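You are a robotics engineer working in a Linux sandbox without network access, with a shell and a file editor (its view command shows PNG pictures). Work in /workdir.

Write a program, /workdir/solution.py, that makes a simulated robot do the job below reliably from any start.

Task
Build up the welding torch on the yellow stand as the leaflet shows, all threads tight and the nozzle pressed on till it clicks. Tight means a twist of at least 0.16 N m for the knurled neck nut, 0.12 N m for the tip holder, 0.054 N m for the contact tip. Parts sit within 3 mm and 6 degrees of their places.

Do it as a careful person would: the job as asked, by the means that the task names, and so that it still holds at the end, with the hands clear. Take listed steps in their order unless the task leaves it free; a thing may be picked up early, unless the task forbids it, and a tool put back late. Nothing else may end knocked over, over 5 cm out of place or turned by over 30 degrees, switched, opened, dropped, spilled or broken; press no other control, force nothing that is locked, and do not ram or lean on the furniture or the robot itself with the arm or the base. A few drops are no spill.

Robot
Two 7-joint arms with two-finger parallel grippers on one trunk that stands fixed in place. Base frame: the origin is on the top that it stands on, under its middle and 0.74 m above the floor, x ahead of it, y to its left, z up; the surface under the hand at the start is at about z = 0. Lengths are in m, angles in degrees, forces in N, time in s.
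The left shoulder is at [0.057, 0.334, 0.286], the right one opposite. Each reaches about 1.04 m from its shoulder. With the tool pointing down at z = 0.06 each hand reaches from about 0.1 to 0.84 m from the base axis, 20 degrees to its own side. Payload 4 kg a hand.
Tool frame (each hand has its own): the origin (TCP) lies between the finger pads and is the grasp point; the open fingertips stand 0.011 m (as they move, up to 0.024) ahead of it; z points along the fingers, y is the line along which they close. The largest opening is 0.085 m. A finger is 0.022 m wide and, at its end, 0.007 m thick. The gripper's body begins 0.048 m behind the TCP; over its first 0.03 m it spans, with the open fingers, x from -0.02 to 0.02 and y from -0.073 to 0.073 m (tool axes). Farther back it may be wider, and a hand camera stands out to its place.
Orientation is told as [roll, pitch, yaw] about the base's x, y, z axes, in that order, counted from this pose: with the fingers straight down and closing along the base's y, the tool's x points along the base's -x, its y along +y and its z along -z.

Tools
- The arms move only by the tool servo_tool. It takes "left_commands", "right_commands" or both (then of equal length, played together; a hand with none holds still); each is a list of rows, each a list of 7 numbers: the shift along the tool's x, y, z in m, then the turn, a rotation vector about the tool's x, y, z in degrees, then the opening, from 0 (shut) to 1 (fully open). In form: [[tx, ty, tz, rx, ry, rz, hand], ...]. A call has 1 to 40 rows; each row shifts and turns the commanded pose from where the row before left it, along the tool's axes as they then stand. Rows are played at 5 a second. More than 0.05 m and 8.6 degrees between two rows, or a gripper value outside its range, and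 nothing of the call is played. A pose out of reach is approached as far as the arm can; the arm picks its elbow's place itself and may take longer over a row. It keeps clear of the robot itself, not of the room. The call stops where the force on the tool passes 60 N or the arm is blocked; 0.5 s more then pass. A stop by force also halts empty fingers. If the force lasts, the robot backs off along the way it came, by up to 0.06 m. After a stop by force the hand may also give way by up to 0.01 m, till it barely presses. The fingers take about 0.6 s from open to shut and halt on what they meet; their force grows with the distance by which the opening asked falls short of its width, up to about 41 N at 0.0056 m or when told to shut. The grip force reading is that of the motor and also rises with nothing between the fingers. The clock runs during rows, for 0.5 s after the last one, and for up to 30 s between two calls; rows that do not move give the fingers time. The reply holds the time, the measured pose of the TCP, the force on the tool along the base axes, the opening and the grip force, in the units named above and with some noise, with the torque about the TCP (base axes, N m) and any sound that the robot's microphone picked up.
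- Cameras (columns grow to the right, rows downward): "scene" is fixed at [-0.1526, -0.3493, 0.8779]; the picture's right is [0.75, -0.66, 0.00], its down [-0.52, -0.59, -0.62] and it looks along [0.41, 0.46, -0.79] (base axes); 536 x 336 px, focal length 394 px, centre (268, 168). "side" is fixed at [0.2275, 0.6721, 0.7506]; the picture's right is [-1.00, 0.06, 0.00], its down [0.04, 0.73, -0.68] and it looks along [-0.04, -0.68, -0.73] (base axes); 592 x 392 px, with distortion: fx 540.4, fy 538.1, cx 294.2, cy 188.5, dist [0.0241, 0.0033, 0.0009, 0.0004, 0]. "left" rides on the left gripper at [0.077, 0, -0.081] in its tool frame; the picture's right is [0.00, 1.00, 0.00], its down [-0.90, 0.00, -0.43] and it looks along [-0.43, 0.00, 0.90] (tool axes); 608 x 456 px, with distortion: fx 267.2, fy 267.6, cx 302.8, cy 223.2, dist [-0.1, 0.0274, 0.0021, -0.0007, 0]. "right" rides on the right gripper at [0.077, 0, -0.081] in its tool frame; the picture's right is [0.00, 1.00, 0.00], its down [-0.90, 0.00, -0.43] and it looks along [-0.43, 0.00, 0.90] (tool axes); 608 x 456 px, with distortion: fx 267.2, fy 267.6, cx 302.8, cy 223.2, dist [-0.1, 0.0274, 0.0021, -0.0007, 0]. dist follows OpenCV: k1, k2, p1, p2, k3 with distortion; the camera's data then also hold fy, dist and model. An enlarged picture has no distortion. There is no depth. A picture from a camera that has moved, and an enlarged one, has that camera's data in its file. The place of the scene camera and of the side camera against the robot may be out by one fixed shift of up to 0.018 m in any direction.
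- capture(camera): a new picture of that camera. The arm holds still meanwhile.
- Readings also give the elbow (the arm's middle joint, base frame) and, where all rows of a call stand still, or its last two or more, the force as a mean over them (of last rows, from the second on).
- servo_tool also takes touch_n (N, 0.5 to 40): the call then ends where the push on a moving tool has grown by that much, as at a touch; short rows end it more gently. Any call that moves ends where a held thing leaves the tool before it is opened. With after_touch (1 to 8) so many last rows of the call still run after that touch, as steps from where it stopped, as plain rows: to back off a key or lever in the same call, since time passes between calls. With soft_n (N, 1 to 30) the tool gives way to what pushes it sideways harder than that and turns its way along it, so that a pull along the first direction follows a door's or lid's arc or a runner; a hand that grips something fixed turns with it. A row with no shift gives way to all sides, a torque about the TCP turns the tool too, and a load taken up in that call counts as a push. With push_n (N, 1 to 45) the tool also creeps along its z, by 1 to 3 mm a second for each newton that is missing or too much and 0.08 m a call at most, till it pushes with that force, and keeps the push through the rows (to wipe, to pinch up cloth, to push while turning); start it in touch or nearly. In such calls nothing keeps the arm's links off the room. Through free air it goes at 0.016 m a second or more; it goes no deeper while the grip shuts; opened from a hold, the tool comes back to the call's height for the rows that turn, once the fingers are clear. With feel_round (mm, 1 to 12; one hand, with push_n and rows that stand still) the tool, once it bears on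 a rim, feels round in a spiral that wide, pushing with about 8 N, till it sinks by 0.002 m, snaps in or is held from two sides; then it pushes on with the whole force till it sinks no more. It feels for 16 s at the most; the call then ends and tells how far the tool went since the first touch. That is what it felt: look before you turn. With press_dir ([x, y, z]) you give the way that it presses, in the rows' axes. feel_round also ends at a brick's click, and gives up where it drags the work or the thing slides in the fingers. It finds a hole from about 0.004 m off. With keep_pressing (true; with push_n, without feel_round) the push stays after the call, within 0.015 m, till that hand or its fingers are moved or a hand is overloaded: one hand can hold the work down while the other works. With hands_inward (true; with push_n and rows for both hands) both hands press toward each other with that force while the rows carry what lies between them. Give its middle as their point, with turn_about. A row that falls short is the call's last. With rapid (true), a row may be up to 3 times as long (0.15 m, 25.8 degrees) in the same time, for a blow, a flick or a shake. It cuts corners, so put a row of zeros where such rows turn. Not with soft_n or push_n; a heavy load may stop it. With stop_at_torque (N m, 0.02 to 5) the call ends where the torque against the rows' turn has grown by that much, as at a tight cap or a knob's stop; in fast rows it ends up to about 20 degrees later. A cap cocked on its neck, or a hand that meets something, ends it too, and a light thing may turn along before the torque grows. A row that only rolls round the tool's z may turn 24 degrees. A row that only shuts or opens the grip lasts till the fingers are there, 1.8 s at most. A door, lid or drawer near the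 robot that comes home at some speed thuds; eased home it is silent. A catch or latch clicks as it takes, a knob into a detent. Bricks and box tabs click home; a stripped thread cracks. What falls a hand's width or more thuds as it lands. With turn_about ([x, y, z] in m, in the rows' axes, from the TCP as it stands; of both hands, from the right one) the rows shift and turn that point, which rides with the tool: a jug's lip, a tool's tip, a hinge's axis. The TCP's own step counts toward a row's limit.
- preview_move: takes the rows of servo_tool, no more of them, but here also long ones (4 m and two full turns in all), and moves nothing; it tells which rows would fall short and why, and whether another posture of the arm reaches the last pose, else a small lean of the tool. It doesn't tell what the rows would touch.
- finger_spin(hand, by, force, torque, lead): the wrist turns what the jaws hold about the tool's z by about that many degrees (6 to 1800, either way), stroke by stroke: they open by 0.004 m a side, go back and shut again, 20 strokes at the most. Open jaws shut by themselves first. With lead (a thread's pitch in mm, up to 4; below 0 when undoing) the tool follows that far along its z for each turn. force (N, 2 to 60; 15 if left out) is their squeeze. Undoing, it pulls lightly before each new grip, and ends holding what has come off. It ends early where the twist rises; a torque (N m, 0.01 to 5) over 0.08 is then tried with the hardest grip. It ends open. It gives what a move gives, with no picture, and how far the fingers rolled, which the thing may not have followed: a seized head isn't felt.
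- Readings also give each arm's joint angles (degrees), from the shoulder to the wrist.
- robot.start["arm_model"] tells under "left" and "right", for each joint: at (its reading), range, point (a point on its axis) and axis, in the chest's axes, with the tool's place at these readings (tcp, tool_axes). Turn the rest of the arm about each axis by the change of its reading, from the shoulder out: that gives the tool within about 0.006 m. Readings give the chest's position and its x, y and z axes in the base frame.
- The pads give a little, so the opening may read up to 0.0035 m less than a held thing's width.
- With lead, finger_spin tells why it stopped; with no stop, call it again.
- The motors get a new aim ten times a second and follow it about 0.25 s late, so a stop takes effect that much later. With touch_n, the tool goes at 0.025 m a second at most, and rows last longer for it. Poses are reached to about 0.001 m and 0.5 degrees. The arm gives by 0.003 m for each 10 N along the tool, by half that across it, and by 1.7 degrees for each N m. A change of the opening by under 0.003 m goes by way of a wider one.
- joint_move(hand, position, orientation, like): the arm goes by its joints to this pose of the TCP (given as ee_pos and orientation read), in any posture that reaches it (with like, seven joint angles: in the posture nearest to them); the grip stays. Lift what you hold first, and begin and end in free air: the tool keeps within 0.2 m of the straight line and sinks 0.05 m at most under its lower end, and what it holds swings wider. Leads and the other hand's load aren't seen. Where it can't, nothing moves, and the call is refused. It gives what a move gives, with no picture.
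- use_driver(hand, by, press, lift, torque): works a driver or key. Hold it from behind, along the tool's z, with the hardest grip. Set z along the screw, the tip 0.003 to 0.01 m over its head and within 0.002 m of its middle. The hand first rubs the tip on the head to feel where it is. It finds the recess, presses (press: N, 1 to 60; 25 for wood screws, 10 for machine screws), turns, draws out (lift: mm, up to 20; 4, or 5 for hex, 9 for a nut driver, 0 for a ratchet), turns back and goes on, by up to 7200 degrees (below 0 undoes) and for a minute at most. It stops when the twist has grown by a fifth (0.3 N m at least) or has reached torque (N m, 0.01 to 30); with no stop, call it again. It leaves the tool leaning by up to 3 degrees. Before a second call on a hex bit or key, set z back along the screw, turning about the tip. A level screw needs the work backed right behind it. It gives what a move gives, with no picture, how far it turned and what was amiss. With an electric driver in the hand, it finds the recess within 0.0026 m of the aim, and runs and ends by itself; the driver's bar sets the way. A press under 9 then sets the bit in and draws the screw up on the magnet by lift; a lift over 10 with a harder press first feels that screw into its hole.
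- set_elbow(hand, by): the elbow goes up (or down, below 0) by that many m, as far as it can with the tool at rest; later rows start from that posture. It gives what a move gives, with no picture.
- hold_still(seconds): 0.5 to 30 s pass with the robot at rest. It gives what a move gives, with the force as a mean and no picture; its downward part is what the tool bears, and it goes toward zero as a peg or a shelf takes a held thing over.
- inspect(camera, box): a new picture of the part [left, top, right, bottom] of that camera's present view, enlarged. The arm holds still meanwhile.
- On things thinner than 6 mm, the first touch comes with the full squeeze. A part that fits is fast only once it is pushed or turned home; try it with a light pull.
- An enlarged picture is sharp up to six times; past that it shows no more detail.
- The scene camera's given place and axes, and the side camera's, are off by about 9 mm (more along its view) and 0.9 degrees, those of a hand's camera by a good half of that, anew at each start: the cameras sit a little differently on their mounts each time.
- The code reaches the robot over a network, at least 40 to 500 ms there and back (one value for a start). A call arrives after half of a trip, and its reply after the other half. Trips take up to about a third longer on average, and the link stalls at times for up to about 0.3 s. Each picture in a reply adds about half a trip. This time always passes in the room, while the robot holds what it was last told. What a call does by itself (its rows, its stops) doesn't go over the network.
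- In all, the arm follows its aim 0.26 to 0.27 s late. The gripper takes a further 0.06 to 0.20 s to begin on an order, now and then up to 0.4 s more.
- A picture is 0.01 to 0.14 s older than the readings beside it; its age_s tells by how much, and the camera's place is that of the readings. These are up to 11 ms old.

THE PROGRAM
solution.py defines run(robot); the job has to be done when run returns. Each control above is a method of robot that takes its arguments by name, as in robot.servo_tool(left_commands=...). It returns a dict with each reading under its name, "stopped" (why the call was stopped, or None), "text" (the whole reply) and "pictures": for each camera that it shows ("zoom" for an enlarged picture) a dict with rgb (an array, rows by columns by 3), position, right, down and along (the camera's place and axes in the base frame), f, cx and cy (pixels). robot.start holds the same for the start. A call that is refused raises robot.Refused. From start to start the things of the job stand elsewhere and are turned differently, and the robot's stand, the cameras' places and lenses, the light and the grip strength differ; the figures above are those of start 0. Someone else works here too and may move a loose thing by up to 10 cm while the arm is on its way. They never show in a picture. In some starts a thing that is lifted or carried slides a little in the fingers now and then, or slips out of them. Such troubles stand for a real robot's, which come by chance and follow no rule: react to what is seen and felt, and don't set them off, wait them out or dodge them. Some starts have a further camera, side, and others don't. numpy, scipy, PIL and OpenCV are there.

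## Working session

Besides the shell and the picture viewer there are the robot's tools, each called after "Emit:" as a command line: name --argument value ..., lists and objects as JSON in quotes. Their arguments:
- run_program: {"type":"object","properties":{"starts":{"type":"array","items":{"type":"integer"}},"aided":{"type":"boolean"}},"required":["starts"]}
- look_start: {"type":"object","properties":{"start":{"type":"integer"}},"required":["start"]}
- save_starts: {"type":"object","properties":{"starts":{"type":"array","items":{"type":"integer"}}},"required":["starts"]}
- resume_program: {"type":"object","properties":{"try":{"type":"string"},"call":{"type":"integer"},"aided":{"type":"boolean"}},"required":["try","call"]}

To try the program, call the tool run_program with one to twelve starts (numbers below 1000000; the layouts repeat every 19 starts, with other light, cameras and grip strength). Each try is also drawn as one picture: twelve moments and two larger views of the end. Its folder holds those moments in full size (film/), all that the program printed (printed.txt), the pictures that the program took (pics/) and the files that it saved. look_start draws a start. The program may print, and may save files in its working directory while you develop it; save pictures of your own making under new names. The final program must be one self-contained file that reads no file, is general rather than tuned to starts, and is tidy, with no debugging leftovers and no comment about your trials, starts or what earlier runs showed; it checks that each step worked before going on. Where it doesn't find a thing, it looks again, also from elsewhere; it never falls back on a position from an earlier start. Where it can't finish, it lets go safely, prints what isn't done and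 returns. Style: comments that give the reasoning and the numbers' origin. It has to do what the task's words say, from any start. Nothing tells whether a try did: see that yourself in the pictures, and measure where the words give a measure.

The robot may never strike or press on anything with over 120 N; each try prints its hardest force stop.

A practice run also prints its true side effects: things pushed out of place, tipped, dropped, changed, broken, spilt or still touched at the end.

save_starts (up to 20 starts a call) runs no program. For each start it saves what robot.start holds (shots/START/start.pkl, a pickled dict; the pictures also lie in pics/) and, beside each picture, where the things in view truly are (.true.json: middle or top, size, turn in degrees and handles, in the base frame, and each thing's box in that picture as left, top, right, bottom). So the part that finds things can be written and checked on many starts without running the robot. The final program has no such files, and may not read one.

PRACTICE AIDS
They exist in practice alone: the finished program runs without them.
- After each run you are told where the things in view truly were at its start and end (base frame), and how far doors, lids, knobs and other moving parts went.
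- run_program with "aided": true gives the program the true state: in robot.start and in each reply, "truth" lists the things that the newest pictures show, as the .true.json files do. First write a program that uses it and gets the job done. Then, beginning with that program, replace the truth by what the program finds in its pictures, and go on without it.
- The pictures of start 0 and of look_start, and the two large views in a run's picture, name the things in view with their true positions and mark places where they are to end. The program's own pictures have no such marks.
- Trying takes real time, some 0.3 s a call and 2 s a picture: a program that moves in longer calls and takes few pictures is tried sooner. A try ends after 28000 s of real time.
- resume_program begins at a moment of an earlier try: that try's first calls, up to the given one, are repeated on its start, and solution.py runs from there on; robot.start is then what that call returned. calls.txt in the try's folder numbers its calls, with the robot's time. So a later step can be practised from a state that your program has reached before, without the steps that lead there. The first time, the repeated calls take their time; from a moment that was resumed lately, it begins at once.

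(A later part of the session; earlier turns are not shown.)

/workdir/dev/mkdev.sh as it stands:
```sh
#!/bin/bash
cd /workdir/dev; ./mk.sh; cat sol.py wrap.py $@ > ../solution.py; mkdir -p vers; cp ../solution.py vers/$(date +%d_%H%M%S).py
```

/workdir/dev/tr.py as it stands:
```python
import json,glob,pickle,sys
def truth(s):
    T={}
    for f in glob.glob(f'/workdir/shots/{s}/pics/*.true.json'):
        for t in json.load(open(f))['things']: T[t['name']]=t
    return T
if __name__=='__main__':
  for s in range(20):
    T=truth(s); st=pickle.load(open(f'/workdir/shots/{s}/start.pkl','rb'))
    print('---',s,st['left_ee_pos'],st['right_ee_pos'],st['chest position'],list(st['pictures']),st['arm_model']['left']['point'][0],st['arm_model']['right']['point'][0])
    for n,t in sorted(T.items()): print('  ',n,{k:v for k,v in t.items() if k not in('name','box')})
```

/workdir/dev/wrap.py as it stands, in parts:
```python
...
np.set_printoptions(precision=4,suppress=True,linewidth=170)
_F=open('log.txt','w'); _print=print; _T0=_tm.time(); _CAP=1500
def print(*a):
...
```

```bash
cd /workdir/dev; cat src/70*
```

```text
# ---------------------------------------------------------------- planning

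# The gaps that fingers, links, wrist, camera, forearm, upper arm and load need, and those that
# leave no doubt. They grow with how loosely the place of each is known.
NEEDED = np.array([1.2, 4, 5, 5, 15, 15, 0]) * MM
WANTED = np.array([4.5, 20, 20, 20, 50, 50, 5]) * MM
ON_THE_WAY = 0.02   # added for brisk moves, which cut corners
GAPE = 0.01         # how much wider than a part the fingers open


def cheapest(trials):
    """The least cost and its trial's result. A trial is a generator that yields its costs.

    Only the trial that is cheapest so far, or nearly, is carried on, so most are hardly begun.
    """
    heap = [(0, number, trial) for number, trial in enumerate(trials)]
    while heap:
        cost, number, trial = heapq.heappop(heap)
        try:
            cost += next(trial)
            while heap and cost < heap[0][0] * 1.2:
                cost += next(trial)
        except StopIteration as end:
            return cost, end.value
        if cost < np.inf:
            heapq.heappush(heap, (cost, number, trial))
    return np.inf, None


@cache
def grips(part, band):
    """The ways to hold the part across its y axis, as costs and tool poses in its frame."""
    tip, palm, found = fingertips(band.width), Shape([PALM], spacing=6), []
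    pad = np.array([(x, 0, z) for x in (-0.011, 0.011) for z in (tip - 0.038, tip)])
    axis = np.outer(np.arange(band.low, band.high, 0.25 * MM), UP)
    # The pad may reach past the band's lower end where the part has nothing thicker.
    overhangs = (-15, -7) if band == part.band and 2 * part.shape.high[0] < band.width + MM else ()
    for lean, above, beyond in itertools.product(range(-130, 131, 10), (*overhangs, 0, 2, 5, 9, 13, 22, 32, 48),
                                                 (3.5, 7, 11, 14, 17)):
        # The pad ends so many mm above the band's lower end, and so many beyond the part's axis.
        R = FINGERS_DOWN @ turn("y", lean)
        ahead, corners = 1 if lean <= 0 else -1, pad @ R.T
        grip = Pose([ahead * (beyond * MM - (ahead * corners[:, 0]).max()), 0,
                     band.low + above * MM - corners[:, 2].min()], R)
        # The pad has to bear on a good length of the part even if the hand is 2 mm off.
        lines = grip.inv()(axis + np.array([[[-2 * MM, 0, 0]], [[2 * MM, 0, 0]]]))
        borne = np.all((lines > pad[0]) & (lines < pad[-1]) | [False, True, False], axis=2)
        length = borne.sum(axis=1).min() * 0.25 * MM
        gap = min(Solid(shape, grip).gap(Solid(part.shape), 0.02) for shape in (palm, CAMERA_SHAPE))
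        if length >= 3 * MM and gap > 0.008:
            off_centre = abs(lines[borne][:, 0].mean()) / 0.011
            found.append((0.3 + (lean / 30) ** 2 + np.log(min(band.high - band.low, 0.04) / length)
                          + 0.5 * off_centre + max(0.01 * above, -0.2 * above), grip))
    return found


class Room:
    """The room that one arm has while the other waits aside; one thing may be left out."""

    def __init__(self, arm, bench, but=None):
        other = next(each for each in bench.arms if each is not arm)
        waiting = limbs(other.shoulder, *forward(other.shoulder, other.aside), other.opening)
        self.arm, self.obstacles = arm, bench.solids(but) + waiting + [bench.wall()]
        self.lows, self.highs = np.array([(solid.low, solid.high) for solid in self.obstacles]).swapaxes(0, 1)
        self.own_base = np.array([solid is ARM_BASES[arm.name] for solid in self.obstacles])
        # Till some part is found, the hand keeps above the tallest: the neck in its block.
        self.floor = 0 if any(part.pose for part in bench.parts) else 0.125
        self.now = inverse(arm.shoulder, arm.tool)

    def posture(self, tool):
        posture = inverse(self.arm.shoulder, tool)
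        if posture is not None and np.all((posture > LOWEST) & (posture < HIGHEST)):
            return posture
        return None

    def strain(self, posture, opening, load=None, spare=0):
        """0 for an easy posture, about 1 for each limit that it comes near, infinite past one."""
        if posture is None:
            return np.inf
        slack = np.minimum(posture - LOWEST, HIGHEST - posture)
        cost = np.sum(np.clip(1 - slack / 12, 0, 1) ** 2)
        elbow, tool = forward(self.arm.shoulder, posture)
        solids = limbs(self.arm.shoulder, elbow, tool, opening)
        if load:
            solids.append(Solid(load.shape, tool @ load.pose))
        for solid, needed, wanted in zip(solids, NEEDED + spare, WANTED + spare):
            gap = min(wanted, solid.pose(solid.shape.corners)[:, 2].min() - self.floor)
            near = np.all((self.lows < solid.high + gap) & (self.highs > solid.low - gap), axis=1)
            if solid.shape is UPPER_ARM_SHAPE:
                near &= ~self.own_base
            for index in np.flatnonzero(near):
                gap = solid.gap(self.obstacles[index], gap) if gap >= needed else gap
            if gap < needed:
                return np.inf
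            cost += ((wanted - gap) / (wanted - needed)) ** 2
        return cost

    def visit(self, tool, opening, lift):
        """A trial of coming straight down to that pose from lift above it."""
        posture = self.posture(tool)
        yield np.inf if posture is None else 0.05 + norm(posture - self.now) / 600
        yield self.strain(posture, opening)
        heights = np.arange(lift, 0, -0.012)
        for height in heights:
            yield self.strain(self.posture(tool.moved(UP * height)), opening) / len(heights)
        return tool

    def stations(self, a, b, pace=1):
        """Postures from a to b, a row apart."""
        start, end = (forward(self.arm.shoulder, posture)[1] for posture in (a, b))
        count = int(max(norm(end.p - start.p) / (0.8 * BRISK), norm(b - a) / 7) / pace)
        return np.linspace(a, b, count + 2)[1:]

    def is_free(self, a, b, spare):
        return all(self.strain(posture, self.arm.opening, self.arm.load, spare) < np.inf
                   for posture in self.stations(a, b))

    def headroom(self, tool):
        """How far the arm reaches straight up from that pose."""
        heights = np.arange(0, 0.3, 0.02)
        return next((h for h in heights if self.posture(tool.moved(UP * (h + 0.02))) is None), 0.3)

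    def ladder(self, tool):
        """Ever freer postures over that pose: straight up as far as it goes, then drawn in."""
        rungs = [inverse(self.arm.shoulder, tool)]
        for height in np.arange(0.04, 0.33, 0.04):
            posture = self.posture(tool.moved(UP * height))
            if posture is None or not self.is_free(rungs[-1], posture, 0):
                break
            rungs.append(posture)
        drawn_in = np.r_[rungs[-1][0], DRAWN_IN, rungs[-1][5]]
        for posture in np.linspace(rungs[-1], drawn_in, 5)[1:]:
            if not self.is_free(rungs[-1], posture, ON_THE_WAY / 4):
                break
            rungs.append(posture)
        return rungs

    def route(self, tool):
        """The poses on the way to that one: up one ladder, across by the joints, down another."""
        up, down = self.ladder(self.arm.tool), self.ladder(tool)
        for spare, pace in ((ON_THE_WAY, 1), (ON_THE_WAY / 3, 0.5), (0, 0.3)):
            starts, ends = ([k for k, rung in enumerate(rungs) if self.is_free(rung, rung, spare)]
                            for rungs in (up, down))
            for i, j in sorted(itertools.product(starts, ends), key=sum):
                if self.is_free(up[i], down[j], spare):
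                    # Each corner is named twice, for a pause that keeps it from being cut.
                    corners = up[:i + 1] + [up[i], down[j]] + down[j::-1]
                    return [forward(self.arm.shoulder, posture)[1] for a, b in itertools.pairwise(corners)
                            for posture in self.stations(a, b, pace)]
        raise Trouble(f"there is no free way for the {self.arm.name} arm")

    def viewpoint(self, point, distance, bearing, slant):
        """A pose whose camera looks at the point, from about that bearing and slant; or None."""
        def trial(turned, slanted):
            yield 0.1 + (abs(turned) + abs(slanted)) / 60
            R = turn("z", bearing + turned) @ FINGERS_DOWN @ turn("y", slope(SIGHT.axis) - slant - slanted)
            tool = Pose(point - R @ SIGHT(UP * distance), R)
            yield self.strain(self.posture(tool), self.arm.opening, spare=ON_THE_WAY)
            return tool

        return cheapest(itertools.starmap(trial, itertools.product(range(-30, 31, 15), range(-30, 31, 10))))[1]


def clearance(part):
    """How far over its place on the ground a part, or the hand that comes for it, is clear."""
    return part.shape.high[2] + 0.025


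# Ways to take a part, for ever tighter spots: the step between the rolls that are tried, the gape,
# and the angles at which the fingers may come askew (closing, they set a loose part straight).
MANNERS = [(15, GAPE, (0,)), (5, GAPE / 2, (0,)), (7.5, GAPE / 2, (-12, 12, -24, 24, -36, 36))]


def plan_pick(rooms, part, places, shunned):
    """Arm, tool pose, opening and place, to take the part to the first possible place; or None."""
    level, waist = heading(part.pose.R[2].round(3)), Pose(part.waist)   # so rolled, the fingers close level

    @cache
    def putting(room, place, grip, roll):
        return cheapest(room.visit(pose.turned("z", roll) @ grip, part.band.width + GAPE, place.lift)
                        for pose in place.poses)[0]

    @cache
    def frame(roll, skew):
        return part.pose.turned("z", roll) @ waist.turned("x", skew) @ waist.inv()

    def reaching(room, tool, opening):
        # A grip within 30 degrees of one that went wrong costs extra.
        yield 0.01 + 3 * sum(np.sum(tool.R * R) > 2.73 for arm, R in shunned if arm is room.arm)
        yield from room.visit(tool, opening, clearance(part))
        return room.arm, tool, opening

    @cache
    def taking(room, grip, rolls, gape, skew):
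        opening = part.band.width + gape + 0.016 * math.radians(abs(skew))
        return cheapest(reaching(room, frame(roll, skew) @ grip, opening)
                        for roll in rolls if frame(roll, skew).R[2] @ grip.axis < 0.01)

    def trial(room, place, cost, grip, rolls, gape, skew):
        yield cost + abs(skew) / 3
        cost, choice = taking(room, grip, rolls, gape, skew)
        yield cost
        yield putting(room, place, grip, rolls[0] if part.keyed else 0)
        return (*choice, place)

    for (step, gape, skews), place in itertools.product(MANNERS[:2] if part.keyed else MANNERS, places):
        # The roll at which it is taken matters for the putting only if the part is keyed.
        rolls = tuple(level + np.arange(0, 360, step))
        options = itertools.product(rooms, grips(part, part.band), zip(rolls) if part.keyed else [rolls], skews)
        if choice := cheapest(trial(room, place, *grip, some, gape, skew) for room, grip, some, skew in options)[1]:
            return choice
    return None


def plan_roll(rooms, part, stroke):
    """Arm and tool poses for shut fingers to roll a lying part toward more room; or None."""
    waist = part.pose(part.waist)
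    top = waist + UP * (part.band.width / 2 + 2 * MM)

    def trial(room, side, flip, lean):
        way = unit(np.cross(part.pose.axis, UP)) * side * stroke
        moved = Solid(part.shape, part.pose.moved(way / 2))
        gain = sum(solid.gap(moved, 0.05) - solid.gap(part.solid, 0.05) for solid in room.obstacles)
        yield 0.1 + (lean / 30) ** 2 + (10 if gain < 0 else 0) + way @ unit(waist - room.arm.shoulder)
        R = turn("z", heading(way) + flip) @ turn("x", lean) @ FINGERS_DOWN
        # The lowest edge of the fingertips is level, and runs along the way.
        edge = min((R @ (0, y, fingertips(0)) for y in (0, -0.007, 0.007)), key=lambda p: round(p[2], 4))
        tools = [Pose(top - edge, R), Pose(top - edge + way, R)]
        for tool in tools:
            yield from room.visit(tool, 0, clearance(part))
        return room.arm, *tools

    return cheapest(itertools.starmap(trial, itertools.product(rooms, (1, -1), (0, 180), range(-50, 51, 10))))[1]


def plan_shift(rooms, block, way):
    """Arm and tool pose to hold the block across, and to move it by that way; or None."""
    width, moved = 2 * block.shape.high[1], Solid(block.shape, block.pose.moved(way))

    def trial(room, along, flip, lean):
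        yield 0.1 + (lean / 30) ** 2 + abs(along) / 0.04
        yield 0 if all(solid.gap(moved, 0.01) > 0.005 for solid in room.obstacles) else np.inf
        tips = block.pose @ Pose((along, 0, 0.01), turn("z", flip) @ FINGERS_DOWN @ turn("y", lean))
        tool = tips @ Pose(-UP * fingertips(width))
        for each in (tool, tool.moved(way)):
            yield from room.visit(each, width + GAPE, clearance(block))
        return room.arm, tool

    options = itertools.product(rooms, np.linspace(-0.04, 0.04, 5), (0, 180), range(-40, 41, 10))
    return cheapest(itertools.starmap(trial, options))[1]


def plan_strokes(rooms, part, lift):
    """The arm, the tool pose at which a stroke begins, and the arc that it can turn clockwise."""
    band = part.flats or part.band
    opening = band.width + GAPE
    stride = 4 if part.flats else 1   # strokes go in steps of 15 degrees, or from flat to flat

    def trial(room, cost, grip):
        yield cost + 1
        tools = [part.pose.turned("z", 30 - 15 * step) @ grip for step in range(24)]
        postures = [room.posture(tool) for tool in tools] * 2
        strains = [room.strain(posture, opening) for posture in postures[:24]] * 2

        def stroke(first, steps):
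            span = slice(first, first + steps + 1)
            yield 20 / steps - 0.9 + max(strains[span])
            # Where a joint has to turn much faster than the tool, the elbow swings aside.
            yield np.inf if np.abs(np.diff(postures[span], axis=0)).max() > 24 else 0
            yield from (0 if each < np.inf else each for each in room.visit(tools[first], opening, lift))
            return room.arm, tools[first], 15 * steps

        cost, choice = cheapest(itertools.starmap(stroke, itertools.product(
            range(0, 24, stride), range(8 if part.flats else 3, 21, stride))))
        yield cost
        return choice

    return cheapest(trial(room, *grip) for room in rooms for grip in grips(part, band))[1]
```

```bash
cd /workdir/dev; sed -n 1,290p src/80*
```

```text
# ---------------------------------------------------------------- the job

ATTEMPTS = 10       # for each part
ALOFT = 0.38        # a move by the joints may sink 0.05 m, and the leaflet is 0.265 m high
TORQUE_NOISE = 0.02  # the scatter of a single reading, which the robot does not average


def pecks(part, count):
    """Offsets (shift, turn) at which to try a part that catches, the likeliest first.

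    The fits forgive about 1 mm and the neck's plug 2 degrees; the aim errs by 0.7 mm and 4 degrees.
    """
    shifts = np.vstack([[0, 0, 0], ring(1.0, 0, 6), ring(1.9, 0, 10)]) * MM
    offsets = itertools.product(shifts, range(-12, 13, 3) if part.keyed else [0])
    return sorted(offsets, key=lambda each: (norm(each[0]) / (0.5 * MM)) ** 2 + (each[1] / 5) ** 2)[:count]


def is_tight(twists, torque):
    """Whether the last three or more readings exceed the torque by more than noise explains."""
    excess = np.minimum((np.array(twists[::-1]) - torque) / TORQUE_NOISE, 3)   # no one spike decides
    return any(excess[:count].sum() > 3 * count ** 0.5 for count in range(3, len(twists) + 1))


@dataclass(eq=False)
class Place:
    """Where a part can be put."""

    poses: list     # those that it may have there
    lift: float     # from how far above it comes straight down
    slack: float    # how far short of it the part may be let go


class Job:
    def __init__(self, robot):
        self.robot = robot
        self.arms = [Arm(robot, "left"), Arm(robot, "right")]
        self.bench = Bench(robot, self.arms)
        self.undone = list(self.bench.parts)
        # The arms and tool axes with which the present part was last tried, and went wrong.
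        self.tried, self.shunned = [], []
        self.block_shifted = False

    def build(self):
        for last in (False, False, True):
            try:
                self.survey()
                break
            except Trouble as trouble:
                if last:
                    raise
                print(f"Looking round once more: {trouble}.")
        for part in self.bench.parts:
            self.mount(part)
            self.undone.remove(part)
            print(f"The {part.name} is on.")

    # ------------------------------------------------------------ getting about

    def rooms(self, but=None):
        return [Room(arm, self.bench, but) for arm in self.arms]

    def draw_in(self, arm, posture):
        if arm.tool.p[2] < ALOFT - 0.01:
            route = Room(arm, self.bench).route(forward(arm.shoulder, posture)[1])
            arm.follow(itertools.takewhile(lambda tool: tool.p[2] < ALOFT + BRISK, route))
        if not arm.is_in(posture):
            arm.assume(posture)
        if arm.opening < WIDEST and not arm.load:   # open fingers hide the least from the camera
            arm.set_fingers(WIDEST)

    def park(self, but=None):
        for arm in self.arms:
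            if arm is not but:
                self.draw_in(arm, arm.aside)

    def overlook(self):
        """Whole pictures from all cameras, with the arms at their lookouts."""
        for arm in sorted(self.arms, key=lambda arm: arm.is_in(arm.aside)):
            self.draw_in(arm, arm.lookout)
        return [self.bench.overlook(camera) for camera in self.bench.cameras]

    def travel(self, arm, tool):
        if arm.is_at(tool, 0.02, 20):
            arm.go([tool], WARY)
            return
        self.park(but=arm)
        arm.mind_elbow()
        arm.go(Room(arm, self.bench).route(tool))

    # ------------------------------------------------------------ looking

    def survey(self):
        bench = self.bench
        for camera in bench.cameras:
            camera.mount, camera.calibrated = Pose(), False
        for arm in self.arms:
            inward = unit((arm.shoulder - arm.tool.p) * (1, 1, 0))
            arm.follow([arm.tool.moved((UP + inward) * max(0.0, ALOFT - arm.tool.p[2]))])
        for azimuth in (8, 25):
            for arm in self.arms:
                arm.lookout[0] = azimuth * arm.side
            views = self.overlook()
            if bench.find(bench.leaflet, views) and bench.find(bench.stand, views):
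                break
        else:
            raise Trouble("the stand and the leaflet are not both to be seen")
        for thing in (bench.stand, bench.leaflet):
            thing.pose = thing.pose.upright(0)
        # Only its side pipe tells the stand's back, which is toward the leaflet, from its front.
        if bench.stand.pose.inv()(bench.leaflet.middle)[1] < 0:
            bench.stand.pose = bench.stand.pose.turned("z", 180)
        for arm in self.arms:
            outward = np.r_[-60 * arm.side, DRAWN_IN, 0]
            if Room(arm, bench).is_free(arm.lookout, outward, ON_THE_WAY):
                arm.aside = outward
        self.calibrate()
        views = self.overlook()
        bench.refind(bench.leaflet, views)
        # Large things come first, so that no piece of one is taken for a small one.
        loose = sorted([bench.block, *bench.parts], key=lambda thing: -np.ptp(thing.shape.box, 0).prod())
        for thing in loose:
            bench.find(thing, views)
        for thing in loose:
            if not thing.pose:
                self.search(thing, bench.stand.pose.p)

    def calibrate(self):
        """Fits the stand's place and the cameras' mounts to pictures from all round it."""
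        bench, stand = self.bench, self.bench.stand

        def sightings(camera):
            if view := bench.look(camera, stand, stand.middle, 0.015):
                guess = sweep(view, stand, [stand.pose], lattice(0.06, stand.grain))[0]
                found = fit([view], stand, fit([view], stand, guess, SEEMINGLY).pose, SEEMINGLY)
                if found.merit > BORNE_OUT:
                    return found.seen
            return []

        seen = sightings(self.arms[0].camera) + sightings(self.arms[1].camera)
        for arm in self.arms:
            room = Room(arm, bench)
            tools = [room.viewpoint(stand.middle, distance, bearing, slant) for distance, bearing, slant
                     in ((0.24, 0, 20), (0.28, 90, 45), (0.24, 180, 20), (0.28, 270, 45))]
            for tool in sorted(filter(None, tools), key=lambda tool: room.posture(tool)[5]):
                self.travel(arm, tool)
                seen += sightings(arm.camera)
            self.park()
        if len(seen) < 4:
            raise Trouble("the stand does not show well from close by")
        stand.pose, miss = reconcile(seen, stand.pose, ON_THE_GROUND)
        if miss > MM:
            raise Trouble("the pictures of the stand do not agree")
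        for camera in bench.fixed:
            if seen := sightings(camera):
                reconcile(seen, stand.pose, np.zeros(6))
        bench.cameras = [camera for camera in bench.cameras if camera.calibrated]

    def search(self, thing, lost_at):
        """Looks for the thing from ever more places, beginning near where it was lost."""
        bench = self.bench
        for views in self.prospects(lost_at):
            if thing is not bench.block and len(views) > 1:
                bench.refind(bench.block, views)
            if bench.find(thing, views):
                return True
            # On the stand or the block, a part is masked out with them.
            for cover, view in itertools.product((bench.stand, bench.block), views[:2]):
                if (isinstance(thing, Part) and cover.pose and view.camera in bench.watchers(cover, cover.pose)
                        and bench.spot(view.camera, thing, cover.pose(UP * 0.02), 0.08)):
                    return True
        return False

    def prospects(self, near):
        """Whole pictures: from the lookouts, then from all over the bench."""
        bench = self.bench
        yield self.overlook()
        points = [point for point in near * (1, 1, 0) + lattice(0.9, 0.3) if bench.inland(point) > 0]
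        for point in sorted(points, key=lambda point: norm(point - near)):
            for arm in self.arms:
                tool = Room(arm, bench).viewpoint(point, 0.45, heading(arm.shoulder - point), 10)
                if tool:
                    self.travel(arm, tool)
                    yield [bench.overlook(arm.camera)]

    def look_round(self, arm, part):
        """Measures the part's neighbours, then the part; tells if that was seen in its place."""
        bench = self.bench
        for thing in (bench.block, *self.undone):
            if (thing.pose and thing is not part and thing.solid.distance(part.middle) < 0.1
                    and arm.camera in bench.watchers(thing, thing.pose)
                    and not bench.spot(arm.camera, thing, thing.middle, NEAR)):
                bench.refind(thing, [bench.overlook(arm.camera)])
        return bench.spot(arm.camera, part, part.middle, NEAR)

    def look_again(self, part):
        """Finds the part anew, first from above its place; tells if it was still about there."""
        middle = part.middle
        for arm in sorted(self.arms, key=lambda arm: arm.is_in(arm.aside)):
            if tool := Room(arm, self.bench).viewpoint(middle, 0.28, heading(arm.shoulder - middle), 10):
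                self.travel(arm, tool)
                if self.look_round(arm, part) or self.bench.refind(part, [self.bench.overlook(arm.camera)]):
                    break
        else:
            if not self.search(part, middle):
                raise Trouble("it is nowhere to be seen")
        return norm(part.middle - middle) < NEAR

    # ------------------------------------------------------------ taking and putting

    def mount(self, part):
        """Brings the part to the torch and makes it fast; after a mishap it begins again."""
        self.shunned, lost_at, mishap = [], self.bench.stand.pose.p, False
        for _ in range(ATTEMPTS):
            try:
                if mishap:
                    self.let_go()
                    self.find_on_torch(part)
                    mishap = False
                if not (part.pose or self.search(part, lost_at)):
                    break
                if not self.is_on(part):
                    self.move(part)
                if self.is_on(part):
                    self.fasten(part)
                    return
            except (Trouble, self.robot.Refused) as trouble:
                print(f"The {part.name}: {trouble}.")
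                self.tried, self.shunned, mishap = [], self.shunned + self.tried, True
                lost_at = min((arm.tool.p for arm in self.arms), key=lambda p: p[2])
        else:
            raise Trouble(f"the {part.name} will not go on")
        raise Trouble(f"the {part.name} is nowhere to be seen")

    def torch_place(self, part):
        top = max(thing.solid.high[2] for thing in self.bench.torch() if thing is not part)
        poses = [self.bench.on_torch(part.rest).turned("z", yaw)
                 for yaw in range(0, 360, 180 if part.keyed else 15)]
        return Place(poses, top - part.rest + 0.014 + slide(part), min(2.5 * MM, (part.rim - part.rest) / 2))

    def bench_place(self, part, tilt):
        """Free spots in easy reach, where the part can stand or lie while the grip is changed."""
        solids = self.bench.solids(but=part)

        def freedom(point):
            room = min(self.bench.inland(point), *(solid.distance(point + UP * 0.005) for solid in solids))
            return min(room, 0.12) - 0.1 * norm(point - (0.45, 0, 0))

        spots = sorted(lattice(0.35, 0.07) + (0.45, 0, 0), key=freedom)[-3:]
        rests = tipped(part.shape, tilt)[::2]
        return Place([rest.moved(spot) for spot in spots for rest in rests], clearance(part), 0.01)

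    def is_on(self, part):
        return (part in self.bench.torch() and slope(part.pose.axis) < 6
                and part.seat - 0.004 < part.pose.p[2] < part.rest + 0.003)

    def find_on_torch(self, part):
        """A part that left the fingers over the torch may well have stayed on it, or on its rim."""
        bench = self.bench
        was_there = part in bench.torch()
        if was_there or not part.pose:
            pose = part.pose if was_there else bench.on_torch(part.rest)
            part.pose = bench.measure_on_torch(part, pose)
            if not part.pose:
                self.park()
                part.pose = bench.measure_on_torch(part, pose) or bench.measure_on_torch(part, bench.on_torch(part.rim))

    def move(self, part):
        """Takes the part to the torch or, if no grip allows that, to where one will."""
        torch = self.torch_place(part)
        places = [torch, self.bench_place(part, 0), self.bench_place(part, part.tilts[0])]
        arm, tool, opening, place = self.approach(part, places)
        self.take(arm, part, tool, opening)
        if place is torch:
            self.set_on(arm, part, torch)
        else:
            self.set_down(arm, part, [place])

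    def approach(self, part, places):
        """Brings a hand over the part, for a grip that suits the first possible of the places."""
        sure = part in self.bench.torch()
        for _ in range(5):
            if choice := plan_pick(self.rooms(), part, places, self.shunned):
                arm, tool, opening, place = choice
                self.tried, grip = [(arm, tool.R)], part.pose.inv() @ tool
                self.travel(arm, tool.moved(UP * clearance(part)))
                # A last look from there, since somebody may have moved it meanwhile.
                if part not in self.bench.torch() and self.look_round(arm, part):
                    if tool := self.same_grip(arm, part, grip, opening):
                        return arm, tool, opening, place
```

```bash
cd /workdir/dev; sed -n 290,560p src/80*; cat fake.py
```

```text
                        return arm, tool, opening, place
                    continue
                if sure:
                    return choice
            elif sure and not (self.shift_block(part) or self.roll_out(part)):
                raise Trouble("no hand can get at it")
            sure = self.look_again(part)
        raise Trouble("it does not stay where it was seen")

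    def shift_block(self, part):
        """Moves the block 3 cm away from a part that is against it; once only, as 5 cm is the limit."""
        block = self.bench.block
        if self.block_shifted or not block.pose or block.solid.gap(part.solid, 0.03) > 0.02:
            return False
        way, opening = unit((block.middle - part.middle) * (1, 1, 0)) * 0.03, 2 * block.shape.high[1] + GAPE
        if not (choice := plan_shift(self.rooms(but=block), block, way)):
            return False
        arm, tool = choice
        self.travel(arm, tool.moved(UP * clearance(block)))
        arm.go([tool], WARY, opening, touch_n=4)
        arm.set_fingers(0)
        self.block_shifted, block.pose = True, block.pose.moved(way)
        arm.follow([tool.moved(UP * 2 * MM), tool.moved(way + UP * 2 * MM), tool.moved(way)], FEELING)
        arm.set_fingers(opening)
        arm.rise(clearance(block))
        return True

    def roll_out(self, part):
        """Rolls a part that lies against something away from it, under the shut fingertips.

        It goes half as far as they do, so it stays under their 22 mm for a stroke of 18 mm.
        """
        choice = 45 < slope(part.pose.axis) < 135 and plan_roll(self.rooms(but=part), part, 0.018)
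        if not choice:
            return False
        arm, start, end = choice
        self.travel(arm, start.moved(UP * clearance(part)))
        arm.go([start.moved(UP * 5 * MM)], WARY, opening=0, touch_n=4)
        arm.follow([start.moved(-UP * 6 * MM)], FEELING, touch_n=2.5)
        pressed = arm.tool.moved(-UP * 1.5 * MM)
        arm.follow([pressed, pressed.moved(end.p - start.p)], FEELING)
        arm.rise(clearance(part))
        arm.set_fingers(WIDEST)
        return True

    def same_grip(self, arm, part, grip, opening):
        """The tool's pose for that grip, if the hand is still over it and has a free way down."""
        alike = range(0, 360, 180 if part.keyed else 1)
        tool = max((part.pose.turned("z", roll) @ grip for roll in alike),
                   key=lambda each: np.sum(each.R * arm.tool.R))
        if arm.is_at(tool.moved(UP * clearance(part)), 0.02, 30):
            return cheapest([Room(arm, self.bench).visit(tool, opening, clearance(part))])[1]
        return None

    def take(self, arm, part, tool, opening):
        arm.go([tool.moved(UP * clearance(part)), tool.moved(UP * 3 * MM)], WARY, opening, touch_n=4)
        arm.go([tool], FEELING, touch_n=4)
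        arm.set_fingers(0)
        if not arm.holds(part.band):
            raise Trouble(f"the fingers closed to {arm.width / MM:.0f} mm, which is not its width")
        # Closing has laid it along the pads, midway between them.
        held = arm.tool.inv() @ part.pose
        R = rotation(np.cross(held.axis, unit(held.axis * (1, 0, 1)))) @ held.R
        arm.load = Solid(part.shape, Pose(held(part.waist) * (1, 0, 1) - R @ part.waist, R))
        lift = self.torch_place(part).lift if part in self.bench.torch() else clearance(part)
        part.pose, part.wound = None, 0
        arm.rise(lift)
        if not arm.holds(part.band):   # it has slid to a thinner stretch, and hangs that much lower
            self.bench.measure_held(arm, part)

    def carry(self, arm, part, place):
        """Carries the part to above the place; gives the pose that it will have there, or None."""
        room, grip = Room(arm, self.bench), arm.load.pose.inv()
        roll = 0 if part.keyed else 90 - heading(grip.R[:, 1])
        for short in (0, place.slack):
            tools = [(pose.turned("z", roll) @ grip).moved(UP * short) for pose in place.poses]
            tool = cheapest(room.visit(tool, part.band.width + GAPE, place.lift) for tool in tools)[1]
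            if tool:
                self.travel(arm, tool.moved(UP * place.lift))
                return (tool @ arm.load.pose).moved(-UP * short)
        return None

    def aim(self, arm, part, place):
        """Carries the part there and measures it in the fingers, in which it may have slid."""
        if not self.carry(arm, part, place):
            return None
        self.bench.measure_held(arm, part)
        return self.carry(arm, part, place)

    def release(self, arm, part, lift):
        part.pose, arm.load = arm.tool @ arm.load.pose, None
        arm.set_fingers(part.band.width + GAPE)
        arm.rise(lift)

    def set_down(self, arm, part, places):
        for place in places:
            if goal := self.aim(arm, part, place):
                tool = goal @ arm.load.pose.inv()
                if not arm.follow([tool.moved(UP * place.slack)], WARY, touch_n=4):
                    arm.follow([tool.moved(-UP * 3 * MM)], FEELING, touch_n=2.5)
                self.release(arm, part, place.lift)
                return
        raise Trouble(f"there is no place to set the {part.name} down")

    def set_on(self, arm, part, torch):
        for count in (10, 25):
            goal = self.aim(arm, part, torch)
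            if not goal:
                raise Trouble("it has slid too far in the fingers")
            start = arm.tool.p[2]
            if self.feel_down(arm, part, goal, torch.slack, pecks(part, count)):
                self.release(arm, part, torch.lift)
                self.find_on_torch(part)
                if not self.is_on(part):
                    raise Trouble("it did not stay in its place")
                return
            arm.rise(start - arm.tool.p[2])
        raise Trouble("it catches on its way down")

    @staticmethod
    def feel_down(arm, part, goal, slack, offsets):
        """Lowers the part by touch; where it catches, it is lifted and tried at the next offset."""
        def tool_for(pose, foot):
            return pose.moved(UP * (foot - pose.p[2])) @ arm.load.pose.inv()

        def around(pose):
            return [pose.moved(shift).turned("z", spin) for shift, spin in offsets]

        foot, aims = part.rim + 3 * MM, around(goal)
        if arm.follow([tool_for(goal, foot + 5 * MM)], WARY, touch_n=3):
            return False
        while aims:
            aim, caught = aims.pop(0), foot
            above = tool_for(aim, caught + 2.5 * MM)
            arm.follow([arm.tool.moved(UP * (above.p[2] - arm.tool.p[2])), above], FEELING)
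            touched = arm.follow([tool_for(aim, part.rest - 5 * MM)], FEELING, touch_n=2.5)
            foot = arm.tool(arm.load.pose.p)[2]
            if foot < part.rest + slack:
                return touched   # with nothing under it, it has gone down beside the torch
            if foot < caught - 5 * MM:   # past one narrow place, and caught at the next
                aims = around(aim)[1:]
        return False

    def let_go(self):
        """Gets the hands empty and clear, wherever a mishap has left them."""
        part = self.undone[0]
        for arm in self.arms:
            if not arm.load and arm.opening == 0:
                arm.set_fingers(max(arm.width, part.band.width) + GAPE)
            if arm.tool.p[2] < 0.3:
                arm.rise(min(Room(arm, self.bench).headroom(arm.tool), 0.3 - arm.tool.p[2]))
            if arm.load:
                tilts = (0, *part.tilts, slope((arm.tool @ arm.load.pose).axis))
                self.set_down(arm, part, [self.bench_place(part, tilt) for tilt in tilts])

    # ------------------------------------------------------------ making fast

    def fasten(self, part):
        """Screws or presses the part home, and checks in pictures that it has got there."""
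        if part.pitch or part.snaps:
            part.pose = Pose(self.bench.stand.pose.p, part.pose.R).upright(min(part.pose.p[2], part.rest))
            if part.pitch:
                self.screw(part)
            else:
                self.press(part)
            self.find_on_torch(part)
        if not self.is_on(part) or part.pose.p[2] > part.seat + 2.5 * MM:
            raise Trouble("it is not down on its seat")

    def screw(self, part):
        """Turns the part clockwise, stroke by stroke, till the wrist reads the twist asked for."""
        def height(wound):
            return max(part.rest - wound * part.pitch / 360, part.seat)

        def tools(angles, holding):
            """The tool's poses at those angles along the arc; holding, it follows the thread."""
            return [start.upright(height(part.wound + holding * (a - along))).turned("z", -a) @ grip
                    for a in angles]

        start = part.pose = part.pose.upright(height(part.wound))
        band, lift = part.flats or part.band, self.torch_place(part).lift + part.shape.high[2]
        choice = plan_strokes(self.rooms(), part, lift)
        if not choice:
            raise Trouble("no hand has room to turn it")
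        arm, first, arc = choice
        grip, along, twists = start.inv() @ first, 0, []
        self.travel(arm, first.moved(UP * lift))
        arm.go([first.moved(UP * 3 * MM)], WARY, band.width + GAPE, touch_n=4)
        while not is_tight(twists, part.torque):
            if part.wound > part.thread + 1500:
                part.wound = part.thread
                raise Trouble("it turns without coming tight")
            if along > arc - 4:
                back = (along + 5) % 60 - 5 if part.flats else 0
                arm.go(tools(np.r_[along:back:-8, back], False), opening=band.width + GAPE)
                along = back
            if arm.opening:
                arm.mind_elbow()
                arm.go(tools([along], False))
                arm.set_fingers(0)
            if not arm.holds(band):
                raise Trouble("it is no longer between the fingers")
            if twists:
                # Something resists: on by small steps, with a reading at rest after each.
                enough = twists[-1] > part.torque + 3 * TORQUE_NOISE
                stopped = arm.follow([] if enough else tools([along + 3], True))
            else:
                # The seat is hard and a stop comes late, so the last third of a turn is slow.
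                brisk = min(arc - along, part.thread - 120 - part.wound)
                span, pace = (brisk, 8) if brisk > 8 else (min(arc - along, 95), 2.5)
                angles = along + np.linspace(0, span, math.ceil(span / pace) + 1)[1:]
                stopped = arm.follow(tools(angles, True), stop_at_torque=0.1)
            gain = (heading(first.R[:, 1]) - heading(arm.tool.R[:, 1]) - along + 20) % 360 - 20
            part.wound, along = part.wound + gain, along + gain
            part.pose = start.upright(height(part.wound)).turned("z", -along)
            twists.append(arm.twist(start.p))
            # A stop eases the hand, so five steps follow it before the thread counts as free.
            if not stopped and len(twists) not in range(2, 6) and np.mean(twists[-3:]) < 2 * TORQUE_NOISE:
                twists = []
        print(f"The {part.name} holds a twist of {np.mean(twists[-3:]):.2f} N m.")
        arm.go(tools(np.r_[along:0:-8, 0], False), opening=band.width + GAPE)
        arm.rise(lift)

    def press(self, part):
        """Presses on the part's rim with the fingertips; it clicks home at about 11 N."""
        opening, lift = 0.01, 0.03
        top = part.pose.moved(UP * (part.shape.high[2] + fingertips(opening) + 0.006))

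        def trial(room, yaw):
            tool = yield from room.visit(top.turned("z", yaw) @ Pose(R=FINGERS_DOWN), opening, lift)
            return room.arm, tool

        choice = cheapest(trial(room, yaw) for room in self.rooms() for yaw in range(0, 360, 15))[1]
        if not choice:
            raise Trouble("no hand has room to press it")
        arm, tool = choice
        self.travel(arm, tool.moved(UP * lift))
        arm.go([tool], WARY, opening=opening, touch_n=4)
        arm.follow([tool.moved(-UP * 0.028)], FEELING, touch_n=18)
        clicked = arm.heard
        arm.rise(lift + 0.02)
        arm.set_fingers(WIDEST)
        if not clicked and part.pose.p[2] > part.seat + 1.5 * MM:
            raise Trouble("it did not click")


def run(robot):
    job = Job(robot)
    try:
        job.build()
        print("The torch is built up.")
    except (Trouble, robot.Refused) as trouble:
        print(f"Giving up: {trouble}. Not done:", ", ".join(part.name for part in job.undone))
    if job.bench.stand.pose:   # till that is found, the arms stay drawn in
        try:
            if job.undone:
                job.let_go()
            job.park()
        except (Trouble, robot.Refused) as trouble:
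            print(f"The hands are not clear: {trouble}.")
"""Kinematic stand-in for the robot with perfect vision: tests plans and logic."""
import sys,time
from u import *
import sol
from sol import *
from tr import truth
STANDS=json.load(open('/workdir/dev/stands.json'))
def rpy(R): return Rotation.from_matrix(R@FINGERS_DOWN).as_euler('xyz',degrees=True)
class Fake:
    class Refused(Exception): pass
    def __init__(s,k,edit=None):
        s.start=st=pickle.load(open(f'/workdir/shots/{k}/start.pkl','rb')); s.t=0; s.calls=0;s.pics=0
        T={**truth(k+19),**truth(k)}; p,y=STANDS[str(k)]
        s.parts={p.name:p for p in make_parts()}
        s.true={'stand':Pose(p).turned('z',y)}
        for n,t in T.items():
            c=np.array(t['centre'])
            if t['tilt']>45: s.true[n]=Pose(c*(1,1,0)).turned('z',{9:122,10:60}[k])@tipped(s.parts[n].shape,90)[0]
            else: s.true[n]=Pose([*c[:2],t['foot_top_z'][0]]).turned('z',t['yaw'])
        if 'nylon block' not in s.true:
            N=s.true['torch neck']; s.true['nylon block']=min((N@Pose((d,0,-0.01)) for d in(-.03,.03)),key=lambda P:norm(P.p-p))
        if edit: edit(s)
        s.tool={n:Pose(st[n+'_ee_pos'],FINGERS_DOWN) for n in('left','right')}; s.w={'left':.085,'right':.085}; s.held={}; s.turn={}
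    def reply(s,stopped=None,**k):
        r={'stopped':stopped,**k}; s.calls+=1
        for n,T in s.tool.items():
            q=inverse(SHOULDERS[n],T); assert q is not None,'out of reach'
            r|={n+'_wrist_force':[0,0,0],n+'_torque':[0,0,s.tq(n)],n+'_ee_pos':T.p,n+'_orientation':rpy(T.R),n+'_width':s.w[n],n+'_elbow':forward(SHOULDERS[n],q)[0]}
        return r
    def tq(s,n):
        if n not in s.held or not s.held[n][2]: return 0
        m=s.held[n][0]; return max(0,s.turn.get(m,0)-s.parts[m].thread)*0.02
    def hold_still(s,seconds): s.t+=seconds; return s.reply()
    def joint_move(s,hand,position,orientation,like):
        s.tool[hand]=Pose(position,Rotation.from_euler('xyz',orientation,degrees=True).as_matrix()@FINGERS_DOWN); s.t+=3; return s.reply()
    def servo_tool(s,left_commands=None,right_commands=None,touch_n=None,stop_at_torque=None):
        n='left' if left_commands else 'right'; s.t+=0.8; S=s.true['stand'].p
        for row in left_commands or right_commands:
            row=np.array(row); assert norm(row[:3])<=0.05 and norm(row[3:6])<=8.6 and 0<=row[6]<=1
            s.t+=0.2; old=s.tool[n]; T=s.tool[n]=old@Pose(row[:3],rotation(np.radians(row[3:6]))); w=row[6]*.085
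            if abs(w-s.w[n])>0.001 and not (w==0 and n in s.held): s.t+=0.6
            if w>0:
                s.w[n]=w; s.held.pop(n,None)
                if touch_n and touch_n>15 and T.p[2]<0.266: s.true['gas nozzle']=Pose(S+UP*0.175); return s.reply('touch',heard='snap')
            elif n not in s.held:
                s.w[n]=0
                d={m:Solid(p.shape,s.true[m]).distance(T([[x,0,z] for x in np.linspace(-.011,.011,12) for z in (0,0.01,0.018,0.022)])).min() for m,p in s.parts.items()}
                c=[m for m in d if d[m]<-0.001]
                if c: m=c[-1]; s.held[n]=(m,T.inv()@s.true[m],norm((s.true[m].p-S)[:2])<0.005); s.w[n]=((s.held[n][2] and s.parts[m].flats) or s.parts[m].band).width
            else:
                m,L,on=s.held[n]; P=s.true[m]=T@L; p=s.parts[m]
                if on:
                    s.turn[m]=s.turn.get(m,0)-np.degrees(rotvec(T.R@old.R.T)[2])
                    if stop_at_torque and s.turn[m]>(p.rest-p.seat)/p.pitch*360: return s.reply('torque')
                elif touch_n and T.p[2]<old.p[2]:
                    under=p.rest-P.p[2] if norm((P.p-S)[:2])<0.005 else -P(p.shape.corners)[:,2].min()
                    if under>0: s.tool[n]=T.moved(UP*under); s.true[m]=s.tool[n]@L; return s.reply('touch')
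        return s.reply()
def setup(k,edit=None,verbose=True):
    F=Fake(k,edit)
    def see(self,thing):
        F.pics+=1; thing.pose=F.true[thing.name]; return True
    Bench.spot=lambda self,c,thing,*a: see(self,thing)
    Bench.find=lambda self,thing,v: see(self,thing)
    def measure(self,part,*a): F.pics+=2; return F.true[part.name]
    Bench.measure=measure
    def overlook(self,c): self.outline=np.float32(F.true['stand']([[-.64,-.3,0],[.64,-.3,0],[.64,.55,0],[-.64,.55,0]])[:,:2])
    Bench.overlook=overlook
    def look(self,c,*a): F.pics+=1; F.looks=getattr(F,'looks','')+c.name[0]; return object()
    Bench.look=look
    sol.sweep=lambda v,t,poses,o:poses
    sol.fit=lambda v,t,p,*a,**k:Fit(p,[1],1,1,1); sol.reconcile=lambda s,p,pl:(p,0)
    return F
def lean(part,tool):
    g=part.pose.inv()@tool; return round(np.degrees(np.arctan2(g.R[2,0],-g.R[2,2])))
_pp,_ps=sol.plan_pick,sol.plan_strokes
def pp(rooms,part,place,*sh):
    t=time.time(); c=_pp(rooms,part,place,*sh); t=time.time()-t
    if len(rooms)>1 or not c: print(f'[{part.name.split()[-1]}',f'{c[0].name[0]} {lean(part,c[1])} z{c[1].p[2]*1e3:.0f}'+' narrow'*bool(c[2]<part.band.width+.009)+' P'*place.index(c[3]) if c else 'NONE',f'{t:.0f}s]',end=' '); return c
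def ps(rooms,part,lift):
    t=time.time(); c=_ps(rooms,part,lift); t=time.time()-t
    print(f'<{c[0].name[0]} {lean(part,c[1])} arc {c[2]} {t:.0f}s>' if c else '<NONE>',end=' '); return c
sol.plan_pick,sol.plan_strokes=pp,ps
sol.print=lambda *a: None if a[0].endswith('is on.') else print('\n  ',*a,end=' ')
if __name__=='__main__':
    for k in map(int,sys.argv[1:]):
        F=setup(k); t=time.time(); print('##',k,end=' '); sol.run(F); print(F.looks,f'sim {F.t:.0f} calls {F.calls} pics {F.pics} cpu {time.time()-t:.0f}',flush=True)
```

```bash
cd /workdir/dev; sed -i 's/_CAP=1500/_CAP=2700/' wrap.py; ./mkdev.sh; export OMP_NUM_THREADS=1 OPENBLAS_NUM_THREADS=1; (nice -n 15 python fake.py 1 4 5 6 7 8 9 11 12 13 14 15 16 17 18 > f1.txt 2>&1 &) ; sleep 100; cat f1.txt
```

```text
## 1 [neck l 10 z80 9s] [nut l -30 z27 5s] <l -20 arc 300 6s> 
   The knurled neck nut holds a twist of 0.21 N m. [insulator l -10 z30 1s] [holder r 0 z41 0s] <l 0 arc 240 1s> 
   The tip holder holds a twist of 0.21 N m. [diffuser l 0 z28 1s] [tip r -20 z35 0s] <r 0 arc 285 0s> 
   The contact tip holds a twist of 0.11 N m. [nozzle r 0 z37 8s] 
   The torch is built up. lrllllrrrrss sim 781 calls 220 pics 66 cpu 34
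## 4 [neck r -20 z81 5s] [nut r -30 z27 5s] <r -30 arc 180 6s> 
   The knurled neck nut holds a twist of 0.22 N m. [insulator r -10 z30 1s] [holder l 0 z41 1s] <r -10 arc 300 0s> 
   The tip holder holds a twist of 0.21 N m. [diffuser l -10 z30 2s] [tip l 0 z33 2s] <r 0 arc 285 0s> 
   The contact tip holds a twist of 0.11 N m. [nozzle r -10 z39 6s] 
   The torch is built up. lrllllrrrrss sim 819 calls 230 pics 66 cpu 31
```

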